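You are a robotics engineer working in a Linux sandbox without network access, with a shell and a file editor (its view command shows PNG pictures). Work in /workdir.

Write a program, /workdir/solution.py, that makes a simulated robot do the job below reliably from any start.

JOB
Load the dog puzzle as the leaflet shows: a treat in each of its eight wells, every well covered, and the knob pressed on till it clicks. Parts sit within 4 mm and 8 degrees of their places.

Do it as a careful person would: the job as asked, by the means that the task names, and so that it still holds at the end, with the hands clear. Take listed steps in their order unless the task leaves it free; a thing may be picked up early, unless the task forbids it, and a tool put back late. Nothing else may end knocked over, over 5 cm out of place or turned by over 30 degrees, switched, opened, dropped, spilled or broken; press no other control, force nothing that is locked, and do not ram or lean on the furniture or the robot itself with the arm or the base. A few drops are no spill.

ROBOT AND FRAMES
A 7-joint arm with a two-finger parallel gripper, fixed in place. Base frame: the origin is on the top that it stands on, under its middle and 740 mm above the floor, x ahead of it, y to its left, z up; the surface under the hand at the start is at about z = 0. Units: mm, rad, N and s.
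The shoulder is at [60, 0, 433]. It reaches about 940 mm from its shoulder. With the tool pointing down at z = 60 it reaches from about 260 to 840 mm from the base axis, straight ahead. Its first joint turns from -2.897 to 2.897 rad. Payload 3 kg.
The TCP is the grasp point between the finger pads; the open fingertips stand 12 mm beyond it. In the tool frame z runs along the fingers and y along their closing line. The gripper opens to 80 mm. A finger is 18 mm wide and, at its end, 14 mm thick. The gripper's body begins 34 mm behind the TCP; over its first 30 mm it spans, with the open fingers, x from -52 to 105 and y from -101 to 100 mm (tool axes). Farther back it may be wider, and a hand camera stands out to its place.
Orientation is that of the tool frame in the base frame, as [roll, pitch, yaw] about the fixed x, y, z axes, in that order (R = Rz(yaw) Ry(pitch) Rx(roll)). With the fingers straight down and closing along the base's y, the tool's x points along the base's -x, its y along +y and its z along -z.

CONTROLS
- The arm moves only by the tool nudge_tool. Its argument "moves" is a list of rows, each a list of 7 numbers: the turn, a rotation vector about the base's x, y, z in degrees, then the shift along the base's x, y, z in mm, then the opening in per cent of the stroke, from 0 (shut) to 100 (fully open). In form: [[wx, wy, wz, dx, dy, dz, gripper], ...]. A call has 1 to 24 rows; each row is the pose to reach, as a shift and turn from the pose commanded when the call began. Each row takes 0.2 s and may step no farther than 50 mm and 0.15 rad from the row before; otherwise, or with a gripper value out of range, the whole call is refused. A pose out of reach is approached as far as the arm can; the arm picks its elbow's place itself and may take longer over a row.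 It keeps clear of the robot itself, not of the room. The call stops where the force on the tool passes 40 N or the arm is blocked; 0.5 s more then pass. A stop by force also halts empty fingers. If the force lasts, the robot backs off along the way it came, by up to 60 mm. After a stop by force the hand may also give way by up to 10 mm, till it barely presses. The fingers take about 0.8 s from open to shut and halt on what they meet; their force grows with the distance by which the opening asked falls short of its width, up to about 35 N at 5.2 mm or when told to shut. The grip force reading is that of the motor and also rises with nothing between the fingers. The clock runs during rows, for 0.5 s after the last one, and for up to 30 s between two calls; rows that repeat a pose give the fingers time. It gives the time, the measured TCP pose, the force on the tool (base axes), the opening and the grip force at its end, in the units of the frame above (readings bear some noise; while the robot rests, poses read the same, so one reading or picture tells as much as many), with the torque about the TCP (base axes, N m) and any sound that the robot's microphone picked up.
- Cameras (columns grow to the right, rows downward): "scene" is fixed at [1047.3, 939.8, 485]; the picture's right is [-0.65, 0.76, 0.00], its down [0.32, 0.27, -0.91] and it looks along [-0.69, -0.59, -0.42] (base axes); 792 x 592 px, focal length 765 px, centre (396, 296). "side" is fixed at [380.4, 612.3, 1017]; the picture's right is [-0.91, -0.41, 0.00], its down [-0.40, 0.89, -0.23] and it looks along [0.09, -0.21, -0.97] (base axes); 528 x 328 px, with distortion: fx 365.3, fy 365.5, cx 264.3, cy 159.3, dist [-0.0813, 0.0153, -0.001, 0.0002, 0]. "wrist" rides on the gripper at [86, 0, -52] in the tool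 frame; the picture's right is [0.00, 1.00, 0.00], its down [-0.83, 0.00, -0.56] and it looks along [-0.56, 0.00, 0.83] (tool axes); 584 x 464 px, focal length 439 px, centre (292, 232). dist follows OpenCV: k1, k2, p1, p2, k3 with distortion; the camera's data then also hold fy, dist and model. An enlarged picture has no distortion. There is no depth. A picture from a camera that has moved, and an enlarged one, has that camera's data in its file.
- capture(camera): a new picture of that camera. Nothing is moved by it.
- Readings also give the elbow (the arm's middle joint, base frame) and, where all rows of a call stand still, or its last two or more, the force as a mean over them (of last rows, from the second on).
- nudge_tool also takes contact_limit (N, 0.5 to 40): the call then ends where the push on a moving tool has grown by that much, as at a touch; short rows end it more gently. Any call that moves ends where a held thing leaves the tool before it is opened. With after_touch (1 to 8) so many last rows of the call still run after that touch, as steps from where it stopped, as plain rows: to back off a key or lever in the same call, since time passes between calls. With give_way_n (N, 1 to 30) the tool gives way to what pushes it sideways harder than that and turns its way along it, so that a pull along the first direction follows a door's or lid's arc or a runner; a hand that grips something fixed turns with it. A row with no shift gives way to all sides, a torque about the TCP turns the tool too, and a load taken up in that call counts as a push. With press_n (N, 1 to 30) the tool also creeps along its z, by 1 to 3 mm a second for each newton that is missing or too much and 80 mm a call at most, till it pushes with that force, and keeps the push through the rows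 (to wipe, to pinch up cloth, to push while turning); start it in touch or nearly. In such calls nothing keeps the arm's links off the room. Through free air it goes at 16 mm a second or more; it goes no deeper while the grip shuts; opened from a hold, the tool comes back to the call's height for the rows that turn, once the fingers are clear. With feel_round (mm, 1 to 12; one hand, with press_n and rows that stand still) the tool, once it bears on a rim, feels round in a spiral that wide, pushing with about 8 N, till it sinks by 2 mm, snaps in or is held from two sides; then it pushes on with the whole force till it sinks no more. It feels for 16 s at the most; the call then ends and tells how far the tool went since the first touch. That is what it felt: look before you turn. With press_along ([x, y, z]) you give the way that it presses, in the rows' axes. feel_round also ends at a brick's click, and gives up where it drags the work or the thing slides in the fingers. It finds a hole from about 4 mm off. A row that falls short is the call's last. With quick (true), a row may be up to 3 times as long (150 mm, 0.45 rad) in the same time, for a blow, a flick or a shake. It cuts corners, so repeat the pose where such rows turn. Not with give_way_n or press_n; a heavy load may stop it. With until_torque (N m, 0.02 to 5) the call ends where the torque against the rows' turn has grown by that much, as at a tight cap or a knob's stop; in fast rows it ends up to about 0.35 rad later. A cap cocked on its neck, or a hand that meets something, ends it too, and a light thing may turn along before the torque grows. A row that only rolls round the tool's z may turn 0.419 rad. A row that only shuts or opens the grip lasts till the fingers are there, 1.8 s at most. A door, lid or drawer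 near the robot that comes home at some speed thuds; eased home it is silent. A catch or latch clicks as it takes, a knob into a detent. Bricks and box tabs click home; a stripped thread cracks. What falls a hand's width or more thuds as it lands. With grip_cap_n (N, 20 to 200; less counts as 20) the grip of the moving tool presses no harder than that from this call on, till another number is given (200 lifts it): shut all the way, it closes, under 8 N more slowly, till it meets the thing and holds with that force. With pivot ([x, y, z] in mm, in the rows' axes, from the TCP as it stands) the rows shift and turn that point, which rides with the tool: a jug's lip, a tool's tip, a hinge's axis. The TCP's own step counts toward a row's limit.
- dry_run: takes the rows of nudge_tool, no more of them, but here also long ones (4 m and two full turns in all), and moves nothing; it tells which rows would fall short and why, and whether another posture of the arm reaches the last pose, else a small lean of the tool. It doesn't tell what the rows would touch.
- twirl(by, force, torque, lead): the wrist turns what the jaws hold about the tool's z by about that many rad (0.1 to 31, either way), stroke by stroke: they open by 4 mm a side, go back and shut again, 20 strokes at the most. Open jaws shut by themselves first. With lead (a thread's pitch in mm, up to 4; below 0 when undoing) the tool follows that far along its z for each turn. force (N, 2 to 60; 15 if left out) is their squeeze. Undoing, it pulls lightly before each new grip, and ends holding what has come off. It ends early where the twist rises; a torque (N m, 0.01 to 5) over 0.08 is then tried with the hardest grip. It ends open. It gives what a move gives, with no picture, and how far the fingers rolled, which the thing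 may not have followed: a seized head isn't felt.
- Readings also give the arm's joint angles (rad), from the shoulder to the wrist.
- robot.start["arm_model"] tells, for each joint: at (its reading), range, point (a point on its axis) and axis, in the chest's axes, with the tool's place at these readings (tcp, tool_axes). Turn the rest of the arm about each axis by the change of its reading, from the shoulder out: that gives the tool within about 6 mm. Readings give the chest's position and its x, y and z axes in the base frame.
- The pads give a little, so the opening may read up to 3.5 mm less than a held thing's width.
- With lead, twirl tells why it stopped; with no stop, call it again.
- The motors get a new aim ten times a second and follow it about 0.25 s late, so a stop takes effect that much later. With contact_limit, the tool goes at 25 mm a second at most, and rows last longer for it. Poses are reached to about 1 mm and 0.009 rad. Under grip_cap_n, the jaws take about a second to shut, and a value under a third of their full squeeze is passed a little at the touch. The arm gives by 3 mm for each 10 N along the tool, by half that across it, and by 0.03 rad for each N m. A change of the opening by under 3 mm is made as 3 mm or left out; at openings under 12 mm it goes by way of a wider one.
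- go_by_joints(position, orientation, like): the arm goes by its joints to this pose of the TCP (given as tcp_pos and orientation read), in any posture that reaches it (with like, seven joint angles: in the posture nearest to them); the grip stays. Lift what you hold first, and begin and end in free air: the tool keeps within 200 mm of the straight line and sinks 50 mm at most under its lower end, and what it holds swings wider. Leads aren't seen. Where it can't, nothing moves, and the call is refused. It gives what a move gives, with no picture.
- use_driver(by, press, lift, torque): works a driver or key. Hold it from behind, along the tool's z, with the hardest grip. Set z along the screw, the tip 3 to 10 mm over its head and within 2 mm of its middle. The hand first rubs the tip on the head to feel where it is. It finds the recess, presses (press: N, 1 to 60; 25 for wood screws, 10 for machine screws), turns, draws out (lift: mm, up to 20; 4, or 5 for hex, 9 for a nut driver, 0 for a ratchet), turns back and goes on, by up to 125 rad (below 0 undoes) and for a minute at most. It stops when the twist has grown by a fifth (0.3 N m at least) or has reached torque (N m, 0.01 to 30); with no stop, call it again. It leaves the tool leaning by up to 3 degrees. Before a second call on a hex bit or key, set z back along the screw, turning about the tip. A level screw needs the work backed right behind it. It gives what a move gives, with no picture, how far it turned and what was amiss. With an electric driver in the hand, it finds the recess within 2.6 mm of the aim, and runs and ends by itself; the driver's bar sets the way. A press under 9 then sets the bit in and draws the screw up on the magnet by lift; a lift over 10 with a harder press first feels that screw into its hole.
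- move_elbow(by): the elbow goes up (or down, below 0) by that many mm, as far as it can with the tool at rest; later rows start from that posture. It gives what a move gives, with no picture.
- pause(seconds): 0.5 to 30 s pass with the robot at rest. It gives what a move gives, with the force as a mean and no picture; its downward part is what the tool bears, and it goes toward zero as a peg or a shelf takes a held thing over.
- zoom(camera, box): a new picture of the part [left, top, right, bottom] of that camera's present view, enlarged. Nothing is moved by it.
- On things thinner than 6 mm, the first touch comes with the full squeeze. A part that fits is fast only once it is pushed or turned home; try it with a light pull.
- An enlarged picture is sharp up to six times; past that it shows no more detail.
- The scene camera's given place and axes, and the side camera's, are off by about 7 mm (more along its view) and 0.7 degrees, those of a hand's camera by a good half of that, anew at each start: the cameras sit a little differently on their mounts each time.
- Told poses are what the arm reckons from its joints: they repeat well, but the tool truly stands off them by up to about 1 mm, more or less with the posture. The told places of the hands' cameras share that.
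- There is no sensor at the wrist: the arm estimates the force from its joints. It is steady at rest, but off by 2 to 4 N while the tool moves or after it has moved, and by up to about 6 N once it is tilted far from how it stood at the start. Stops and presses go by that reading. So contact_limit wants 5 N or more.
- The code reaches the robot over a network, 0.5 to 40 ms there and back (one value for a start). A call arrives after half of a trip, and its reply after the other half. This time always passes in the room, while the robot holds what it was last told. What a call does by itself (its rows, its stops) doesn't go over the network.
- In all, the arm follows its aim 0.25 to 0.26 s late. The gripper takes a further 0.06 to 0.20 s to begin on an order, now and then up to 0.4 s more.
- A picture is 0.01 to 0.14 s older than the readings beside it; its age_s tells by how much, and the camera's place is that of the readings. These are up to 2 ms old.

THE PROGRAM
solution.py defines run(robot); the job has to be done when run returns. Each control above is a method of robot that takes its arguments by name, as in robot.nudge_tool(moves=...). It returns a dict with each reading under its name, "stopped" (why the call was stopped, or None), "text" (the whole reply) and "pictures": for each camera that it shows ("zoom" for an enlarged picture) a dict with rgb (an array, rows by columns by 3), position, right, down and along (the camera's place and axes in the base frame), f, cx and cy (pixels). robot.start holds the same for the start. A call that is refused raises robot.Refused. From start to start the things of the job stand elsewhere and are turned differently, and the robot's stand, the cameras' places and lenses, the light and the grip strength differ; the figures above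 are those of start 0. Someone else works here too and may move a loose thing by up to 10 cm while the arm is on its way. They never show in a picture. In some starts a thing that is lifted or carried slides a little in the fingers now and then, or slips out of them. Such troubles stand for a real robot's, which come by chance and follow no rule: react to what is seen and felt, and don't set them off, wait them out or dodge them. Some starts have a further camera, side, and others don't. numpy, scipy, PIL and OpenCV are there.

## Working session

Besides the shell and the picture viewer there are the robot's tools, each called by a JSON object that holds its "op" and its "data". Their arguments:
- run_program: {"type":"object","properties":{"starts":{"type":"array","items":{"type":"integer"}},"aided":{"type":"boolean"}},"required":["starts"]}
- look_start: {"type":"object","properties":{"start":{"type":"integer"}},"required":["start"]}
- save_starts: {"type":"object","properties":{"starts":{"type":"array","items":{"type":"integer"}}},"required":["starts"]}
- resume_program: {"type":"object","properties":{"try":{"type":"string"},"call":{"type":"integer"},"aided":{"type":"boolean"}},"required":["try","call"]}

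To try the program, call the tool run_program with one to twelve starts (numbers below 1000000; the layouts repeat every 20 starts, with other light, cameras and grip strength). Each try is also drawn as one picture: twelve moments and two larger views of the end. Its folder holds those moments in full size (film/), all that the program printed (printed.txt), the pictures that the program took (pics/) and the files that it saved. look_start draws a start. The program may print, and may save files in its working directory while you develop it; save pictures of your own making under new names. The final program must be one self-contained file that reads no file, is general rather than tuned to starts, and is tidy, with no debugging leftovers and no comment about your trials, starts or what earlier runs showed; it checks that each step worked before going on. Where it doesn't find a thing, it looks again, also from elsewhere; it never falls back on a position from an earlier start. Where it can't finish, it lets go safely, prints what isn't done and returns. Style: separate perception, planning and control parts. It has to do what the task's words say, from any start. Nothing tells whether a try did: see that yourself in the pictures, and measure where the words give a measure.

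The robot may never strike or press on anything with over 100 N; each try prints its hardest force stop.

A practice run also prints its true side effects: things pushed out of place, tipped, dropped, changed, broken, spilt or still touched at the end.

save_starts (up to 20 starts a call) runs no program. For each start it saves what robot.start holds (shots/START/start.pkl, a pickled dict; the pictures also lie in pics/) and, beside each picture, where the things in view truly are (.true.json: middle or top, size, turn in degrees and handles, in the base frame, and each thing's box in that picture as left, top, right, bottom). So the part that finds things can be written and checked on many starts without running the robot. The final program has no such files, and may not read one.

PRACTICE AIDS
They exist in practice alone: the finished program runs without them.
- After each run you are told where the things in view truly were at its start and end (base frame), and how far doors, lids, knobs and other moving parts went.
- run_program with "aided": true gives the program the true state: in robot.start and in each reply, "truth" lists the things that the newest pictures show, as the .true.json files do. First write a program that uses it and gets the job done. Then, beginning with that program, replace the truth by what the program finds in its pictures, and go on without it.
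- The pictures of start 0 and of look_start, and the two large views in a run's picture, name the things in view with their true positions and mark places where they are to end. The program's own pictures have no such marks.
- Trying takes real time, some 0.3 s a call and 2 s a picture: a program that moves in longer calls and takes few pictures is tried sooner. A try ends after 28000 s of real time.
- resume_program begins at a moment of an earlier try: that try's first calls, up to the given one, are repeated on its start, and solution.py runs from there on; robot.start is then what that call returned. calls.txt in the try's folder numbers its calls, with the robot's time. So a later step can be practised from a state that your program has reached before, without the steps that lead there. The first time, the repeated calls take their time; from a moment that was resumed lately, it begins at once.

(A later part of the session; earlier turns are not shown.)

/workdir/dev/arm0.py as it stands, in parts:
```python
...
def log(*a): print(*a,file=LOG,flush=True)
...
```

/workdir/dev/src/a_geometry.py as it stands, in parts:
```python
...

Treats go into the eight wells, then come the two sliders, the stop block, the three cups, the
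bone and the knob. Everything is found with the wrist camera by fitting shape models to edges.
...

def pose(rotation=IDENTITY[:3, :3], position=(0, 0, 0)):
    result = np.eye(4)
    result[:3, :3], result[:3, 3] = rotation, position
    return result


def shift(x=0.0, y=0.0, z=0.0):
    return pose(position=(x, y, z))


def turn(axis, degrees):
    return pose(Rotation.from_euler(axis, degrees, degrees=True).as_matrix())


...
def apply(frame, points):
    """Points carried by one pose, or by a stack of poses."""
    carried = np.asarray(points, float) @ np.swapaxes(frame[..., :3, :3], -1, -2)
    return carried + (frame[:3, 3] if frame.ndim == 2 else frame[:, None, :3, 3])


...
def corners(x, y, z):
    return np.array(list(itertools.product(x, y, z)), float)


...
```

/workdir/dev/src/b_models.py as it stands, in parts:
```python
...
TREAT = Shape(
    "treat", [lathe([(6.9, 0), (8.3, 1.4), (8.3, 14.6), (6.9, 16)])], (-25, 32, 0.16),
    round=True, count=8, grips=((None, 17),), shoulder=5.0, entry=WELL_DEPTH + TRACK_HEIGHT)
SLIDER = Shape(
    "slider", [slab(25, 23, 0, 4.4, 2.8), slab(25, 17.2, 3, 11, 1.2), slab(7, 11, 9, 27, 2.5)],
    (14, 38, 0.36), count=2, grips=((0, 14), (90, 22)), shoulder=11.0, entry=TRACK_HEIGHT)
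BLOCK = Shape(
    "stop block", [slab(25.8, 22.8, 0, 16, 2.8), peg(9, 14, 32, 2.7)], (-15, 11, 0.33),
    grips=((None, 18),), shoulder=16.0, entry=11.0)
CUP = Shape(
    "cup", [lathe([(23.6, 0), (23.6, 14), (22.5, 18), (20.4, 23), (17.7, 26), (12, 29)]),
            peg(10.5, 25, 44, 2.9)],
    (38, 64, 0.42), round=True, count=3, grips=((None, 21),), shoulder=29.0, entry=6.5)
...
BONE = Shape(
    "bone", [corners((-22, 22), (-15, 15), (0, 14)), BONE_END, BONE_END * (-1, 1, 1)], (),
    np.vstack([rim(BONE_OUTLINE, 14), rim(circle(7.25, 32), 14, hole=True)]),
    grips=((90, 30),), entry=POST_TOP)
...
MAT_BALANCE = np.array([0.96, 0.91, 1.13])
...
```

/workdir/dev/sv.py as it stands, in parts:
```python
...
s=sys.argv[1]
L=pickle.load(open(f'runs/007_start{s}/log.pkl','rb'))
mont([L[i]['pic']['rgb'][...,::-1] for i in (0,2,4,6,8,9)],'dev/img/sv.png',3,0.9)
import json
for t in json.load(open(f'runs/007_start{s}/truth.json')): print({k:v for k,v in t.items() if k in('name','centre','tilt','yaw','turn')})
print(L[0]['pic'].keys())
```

View /workdir/dev/img/sv.png

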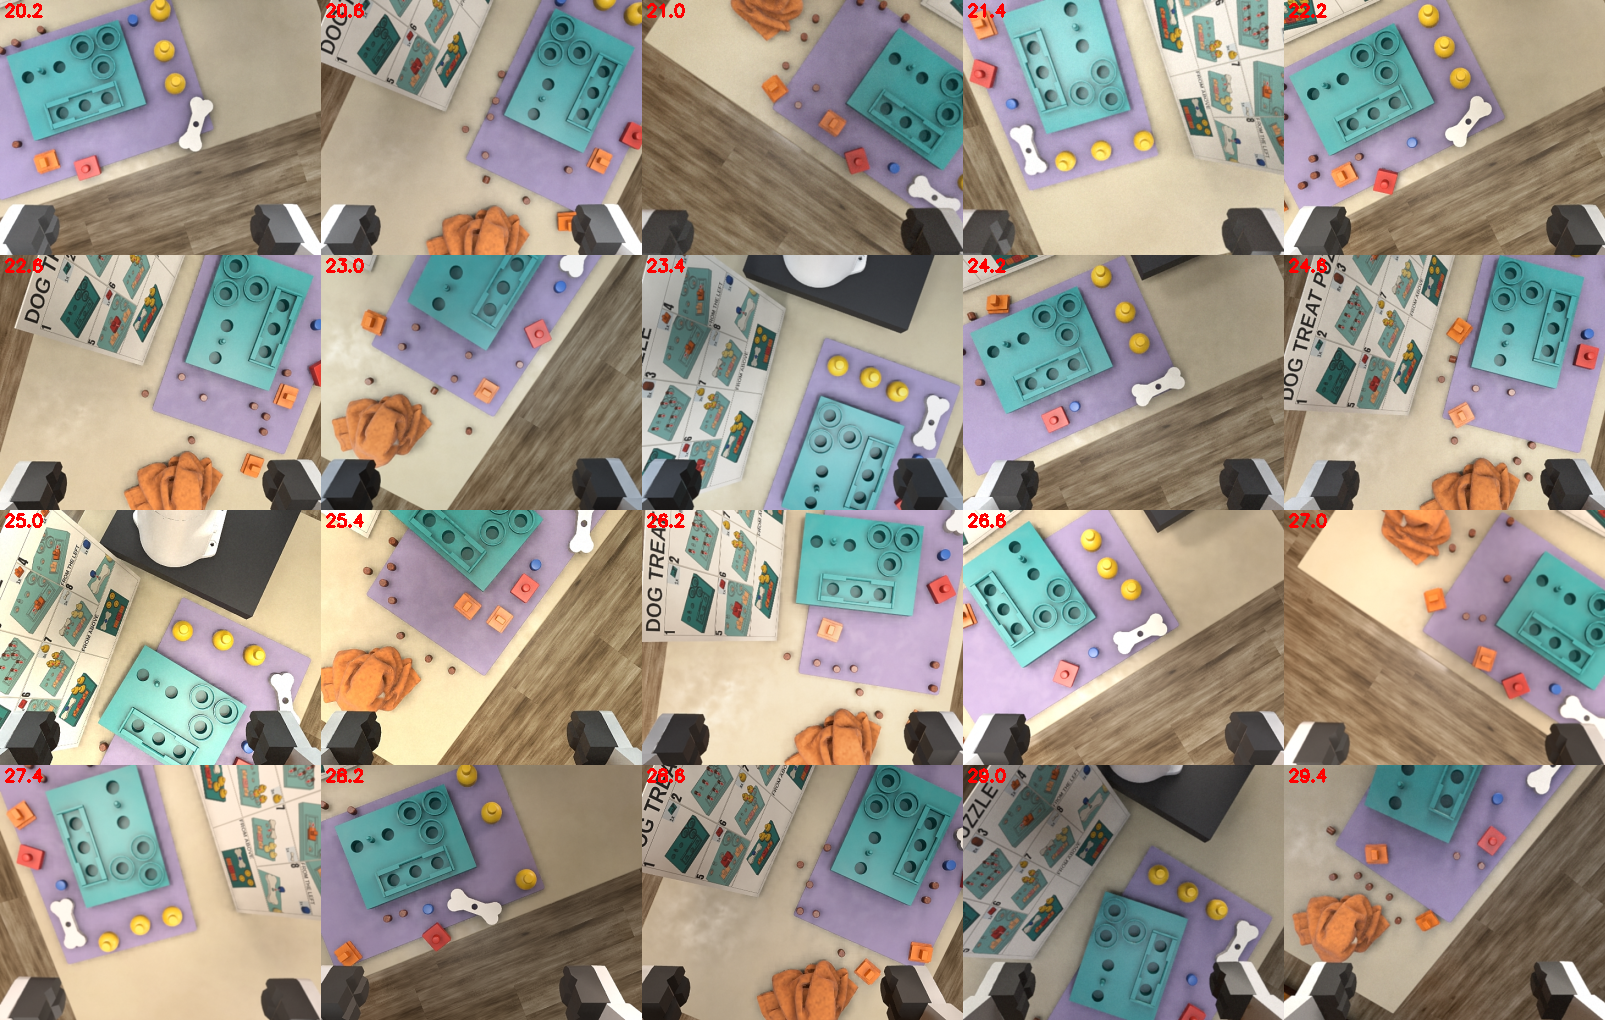

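```bash
cd /workdir && cat > dev/stats.py <<'E'
exec(open('dev/src/a_geometry.py').read()+open('dev/src/b_models.py').read())
import pickle,json,sys
N={'meaty dog treat':TREAT,'sliding cover':SLIDER,'stop block':BLOCK,'hiding cup':CUP,'swivel bone':BONE}
def hsv(rgb): return cv2.cvtColor(rgb.astype(np.float32),cv2.COLOR_RGB2HSV)
def proj(c,P):
    q=(P-c['position'])@np.array([c['right'],c['down'],c['along']]).T
    return q[:,:2]/q[:,2:]*c['f']+[c['cx']-.5,c['cy']-.5]
D={}
for s in range(20,30):
    L=pickle.load(open(f'runs/007_start{s}/log.pkl','rb')); tr=json.load(open(f'runs/007_start{s}/truth.json'))
    px=[]
    for l in L:
        h=hsv(l['pic']['rgb']); m=(h[...,0]>222)&(h[...,0]<305)&(h[...,1]>.09)&(h[...,2]>60)&(h[...,2]<250); px.append(l['pic']['rgb'][m])
    print(s,[np.round(np.median(p/p.mean(1,keepdims=True),0),2).tolist() for p in px[::4]],end=' ')
    px=np.vstack(px); m=np.median(px/px.mean(1,keepdims=True),0); g=MAT_BALANCE/m; v=np.median(px.mean(1)); print(m.round(3),v)
    for l in L:
        h=hsv(cv2.GaussianBlur(l['pic']['rgb'].astype(np.float32),(0,0),.7)*g/v)
        D.setdefault('knob',[]).append(h[:350][(h[:350,:,0]>200)&(h[:350,:,0]<240)&(h[:350,:,1]>.3)&(h[:350,:,2]>.5)])
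        for t in tr:
            if t['name'] not in N: 
                F=shift(*t['centre'])@turn('z',t['yaw'])
                for nm,P in (('puzzle',corners((-120,120),(-90,90),(0,))),):
                    m=np.zeros(h.shape[:2],np.uint8); cv2.fillConvexPoly(m,cv2.convexHull(proj(l['pic'],apply(F,P)).round().astype(np.int32)),1); m[350:]=0
                    D.setdefault(nm,[]).append(h[m>0][::20])
                continue
            sh=N[t['name']]
            if t['tilt']: continue
            F=shift(*t['centre'])@turn('z',t['yaw'])@shift(*-sh.middle)
            m=np.zeros(h.shape[:2],np.uint8)
            for so in sh.solids: cv2.fillConvexPoly(m,cv2.convexHull(proj(l['pic'],apply(F,so)).round().astype(np.int32)),1)
            if m[350:].any(): continue
            D.setdefault(sh.name,[]).append(h[cv2.erode(m,np.ones((7,7)))>0])
            if sh is TREAT:
                ring=(cv2.dilate(m,np.ones((21,21)))>0)&~(cv2.dilate(m,np.ones((9,9)))>0)
                p=np.array(t['centre']); D.setdefault('bg_mat' if p[2]>12 else 'bg_table',[]).append(h[ring])
S=np.zeros((400,1440,3),np.uint8)
col={'treat':(40,70,160),'slider':(0,150,255),'stop block':(0,0,255),'cup':(0,255,255),'bone':(255,255,255),'knob':(255,60,0),'puzzle':(180,180,0),'bg_mat':(255,120,200),'bg_table':(0,255,0)}
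for k,v in D.items():
    v=np.vstack(v); hh=(v[:,0]+40)%360-40
    print(k,len(v),'H',np.percentile(hh,[1,5,25,50,75,95,99]).round(0),'S',np.percentile(v[:,1],[1,5,25,50,75,95,99]).round(2),'V',np.percentile(v[:,2],[1,5,50,95,99]).round(2))
    i=np.random.choice(len(v),5000); S[(399-v[i,1]*399).astype(int),((hh[i]+40)*4).astype(int)%1440]=col[k]
for x in range(-40,320,20): cv2.putText(S,str(x),((x+40)*4,12),0,.4,(255,255,255))
cv2.imwrite('dev/img/st.png',S)
E
python3 dev/stats.py
```

```text
20 [[0.98, 0.9, 1.11], [0.99, 0.9, 1.11], [0.99, 0.9, 1.12]] [0.987 0.9   1.113] 151.33333333333334
21 [[1.0, 0.9, 1.1], [1.0, 0.91, 1.1], [1.0, 0.91, 1.1]] [0.996 0.906 1.097] 168.33333333333334
22 [[1.01, 0.91, 1.08], [1.01, 0.91, 1.08], [1.01, 0.91, 1.08]] [1.012 0.909 1.079] 168.66666666666666
23 [[0.97, 0.91, 1.13], [0.96, 0.91, 1.13], [0.96, 0.91, 1.13]] [0.963 0.908 1.129] 171.66666666666666
24 [[0.99, 0.91, 1.1], [0.99, 0.9, 1.1], [0.99, 0.9, 1.11]] [0.993 0.904 1.104] 164.0
25 [[1.04, 0.92, 1.04], [1.04, 0.92, 1.04], [1.04, 0.92, 1.04]] [1.041 0.919 1.04 ] 189.66666666666666
26 [[1.03, 0.9, 1.07], [1.02, 0.91, 1.07], [1.03, 0.9, 1.07]] [1.026 0.905 1.069] 194.66666666666666
27 [[1.05, 0.9, 1.05], [1.04, 0.9, 1.05], [1.04, 0.9, 1.05]] [1.046 0.902 1.052] 166.33333333333334
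28 [[1.01, 0.9, 1.09], [1.01, 0.9, 1.09], [1.01, 0.9, 1.09]] [1.012 0.898 1.09 ] 137.66666666666666
29 [[0.97, 0.89, 1.14], [0.98, 0.89, 1.13], [0.98, 0.89, 1.14]] [0.978 0.888 1.135] 131.0
knob 71561 H [200. 201. 206. 219. 221. 231. 236.] S [0.3  0.31 0.33 0.44 0.58 0.65 0.68] V [0.51 0.54 0.95 1.4  1.48]
puzzle 166459 H [179. 180. 182. 182. 183. 184. 186.] S [0.26 0.33 0.41 0.48 0.53 0.64 0.83] V [0.3  0.47 1.03 1.27 1.35]
treat 30616 H [-34. -18.  11.  16.  27. 278. 313.] S [0.13 0.16 0.2  0.34 0.44 0.55 0.59] V [0.3  0.38 0.85 1.16 1.29]
bg_table 90004 H [ 20.  39.  46.  49.  52. 251. 262.] S [0.06 0.09 0.13 0.15 0.16 0.2  0.56] V [0.81 0.96 1.19 1.35 1.42]
bg_mat 200815 H [  3.  46. 252. 254. 255. 258. 277.] S [0.07 0.14 0.19 0.19 0.2  0.22 0.5 ] V [0.7  0.86 1.13 1.3  1.36]
slider 94384 H [ -6.  19.  22.  25.  29.  50. 271.] S [0.15 0.19 0.46 0.58 0.66 0.82 0.92] V [0.71 0.91 1.28 1.63 1.79]
stop block 92580 H [-22.  -6.   1.   2.   3.   5. 281.] S [0.19 0.29 0.45 0.54 0.62 0.71 0.82] V [0.51 0.73 1.25 1.49 1.6 ]
cup 220354 H [ 19.  40.  46.  47.  50.  65. 268.] S [0.13 0.33 0.63 0.73 0.79 0.83 0.86] V [0.57 0.74 1.23 1.49 1.62]
bone 136021 H [ 43.  72. 107. 198. 208. 254. 280.] S [0.01 0.01 0.03 0.05 0.09 0.15 0.19] V [0.51 0.75 1.47 1.77 1.85]
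```

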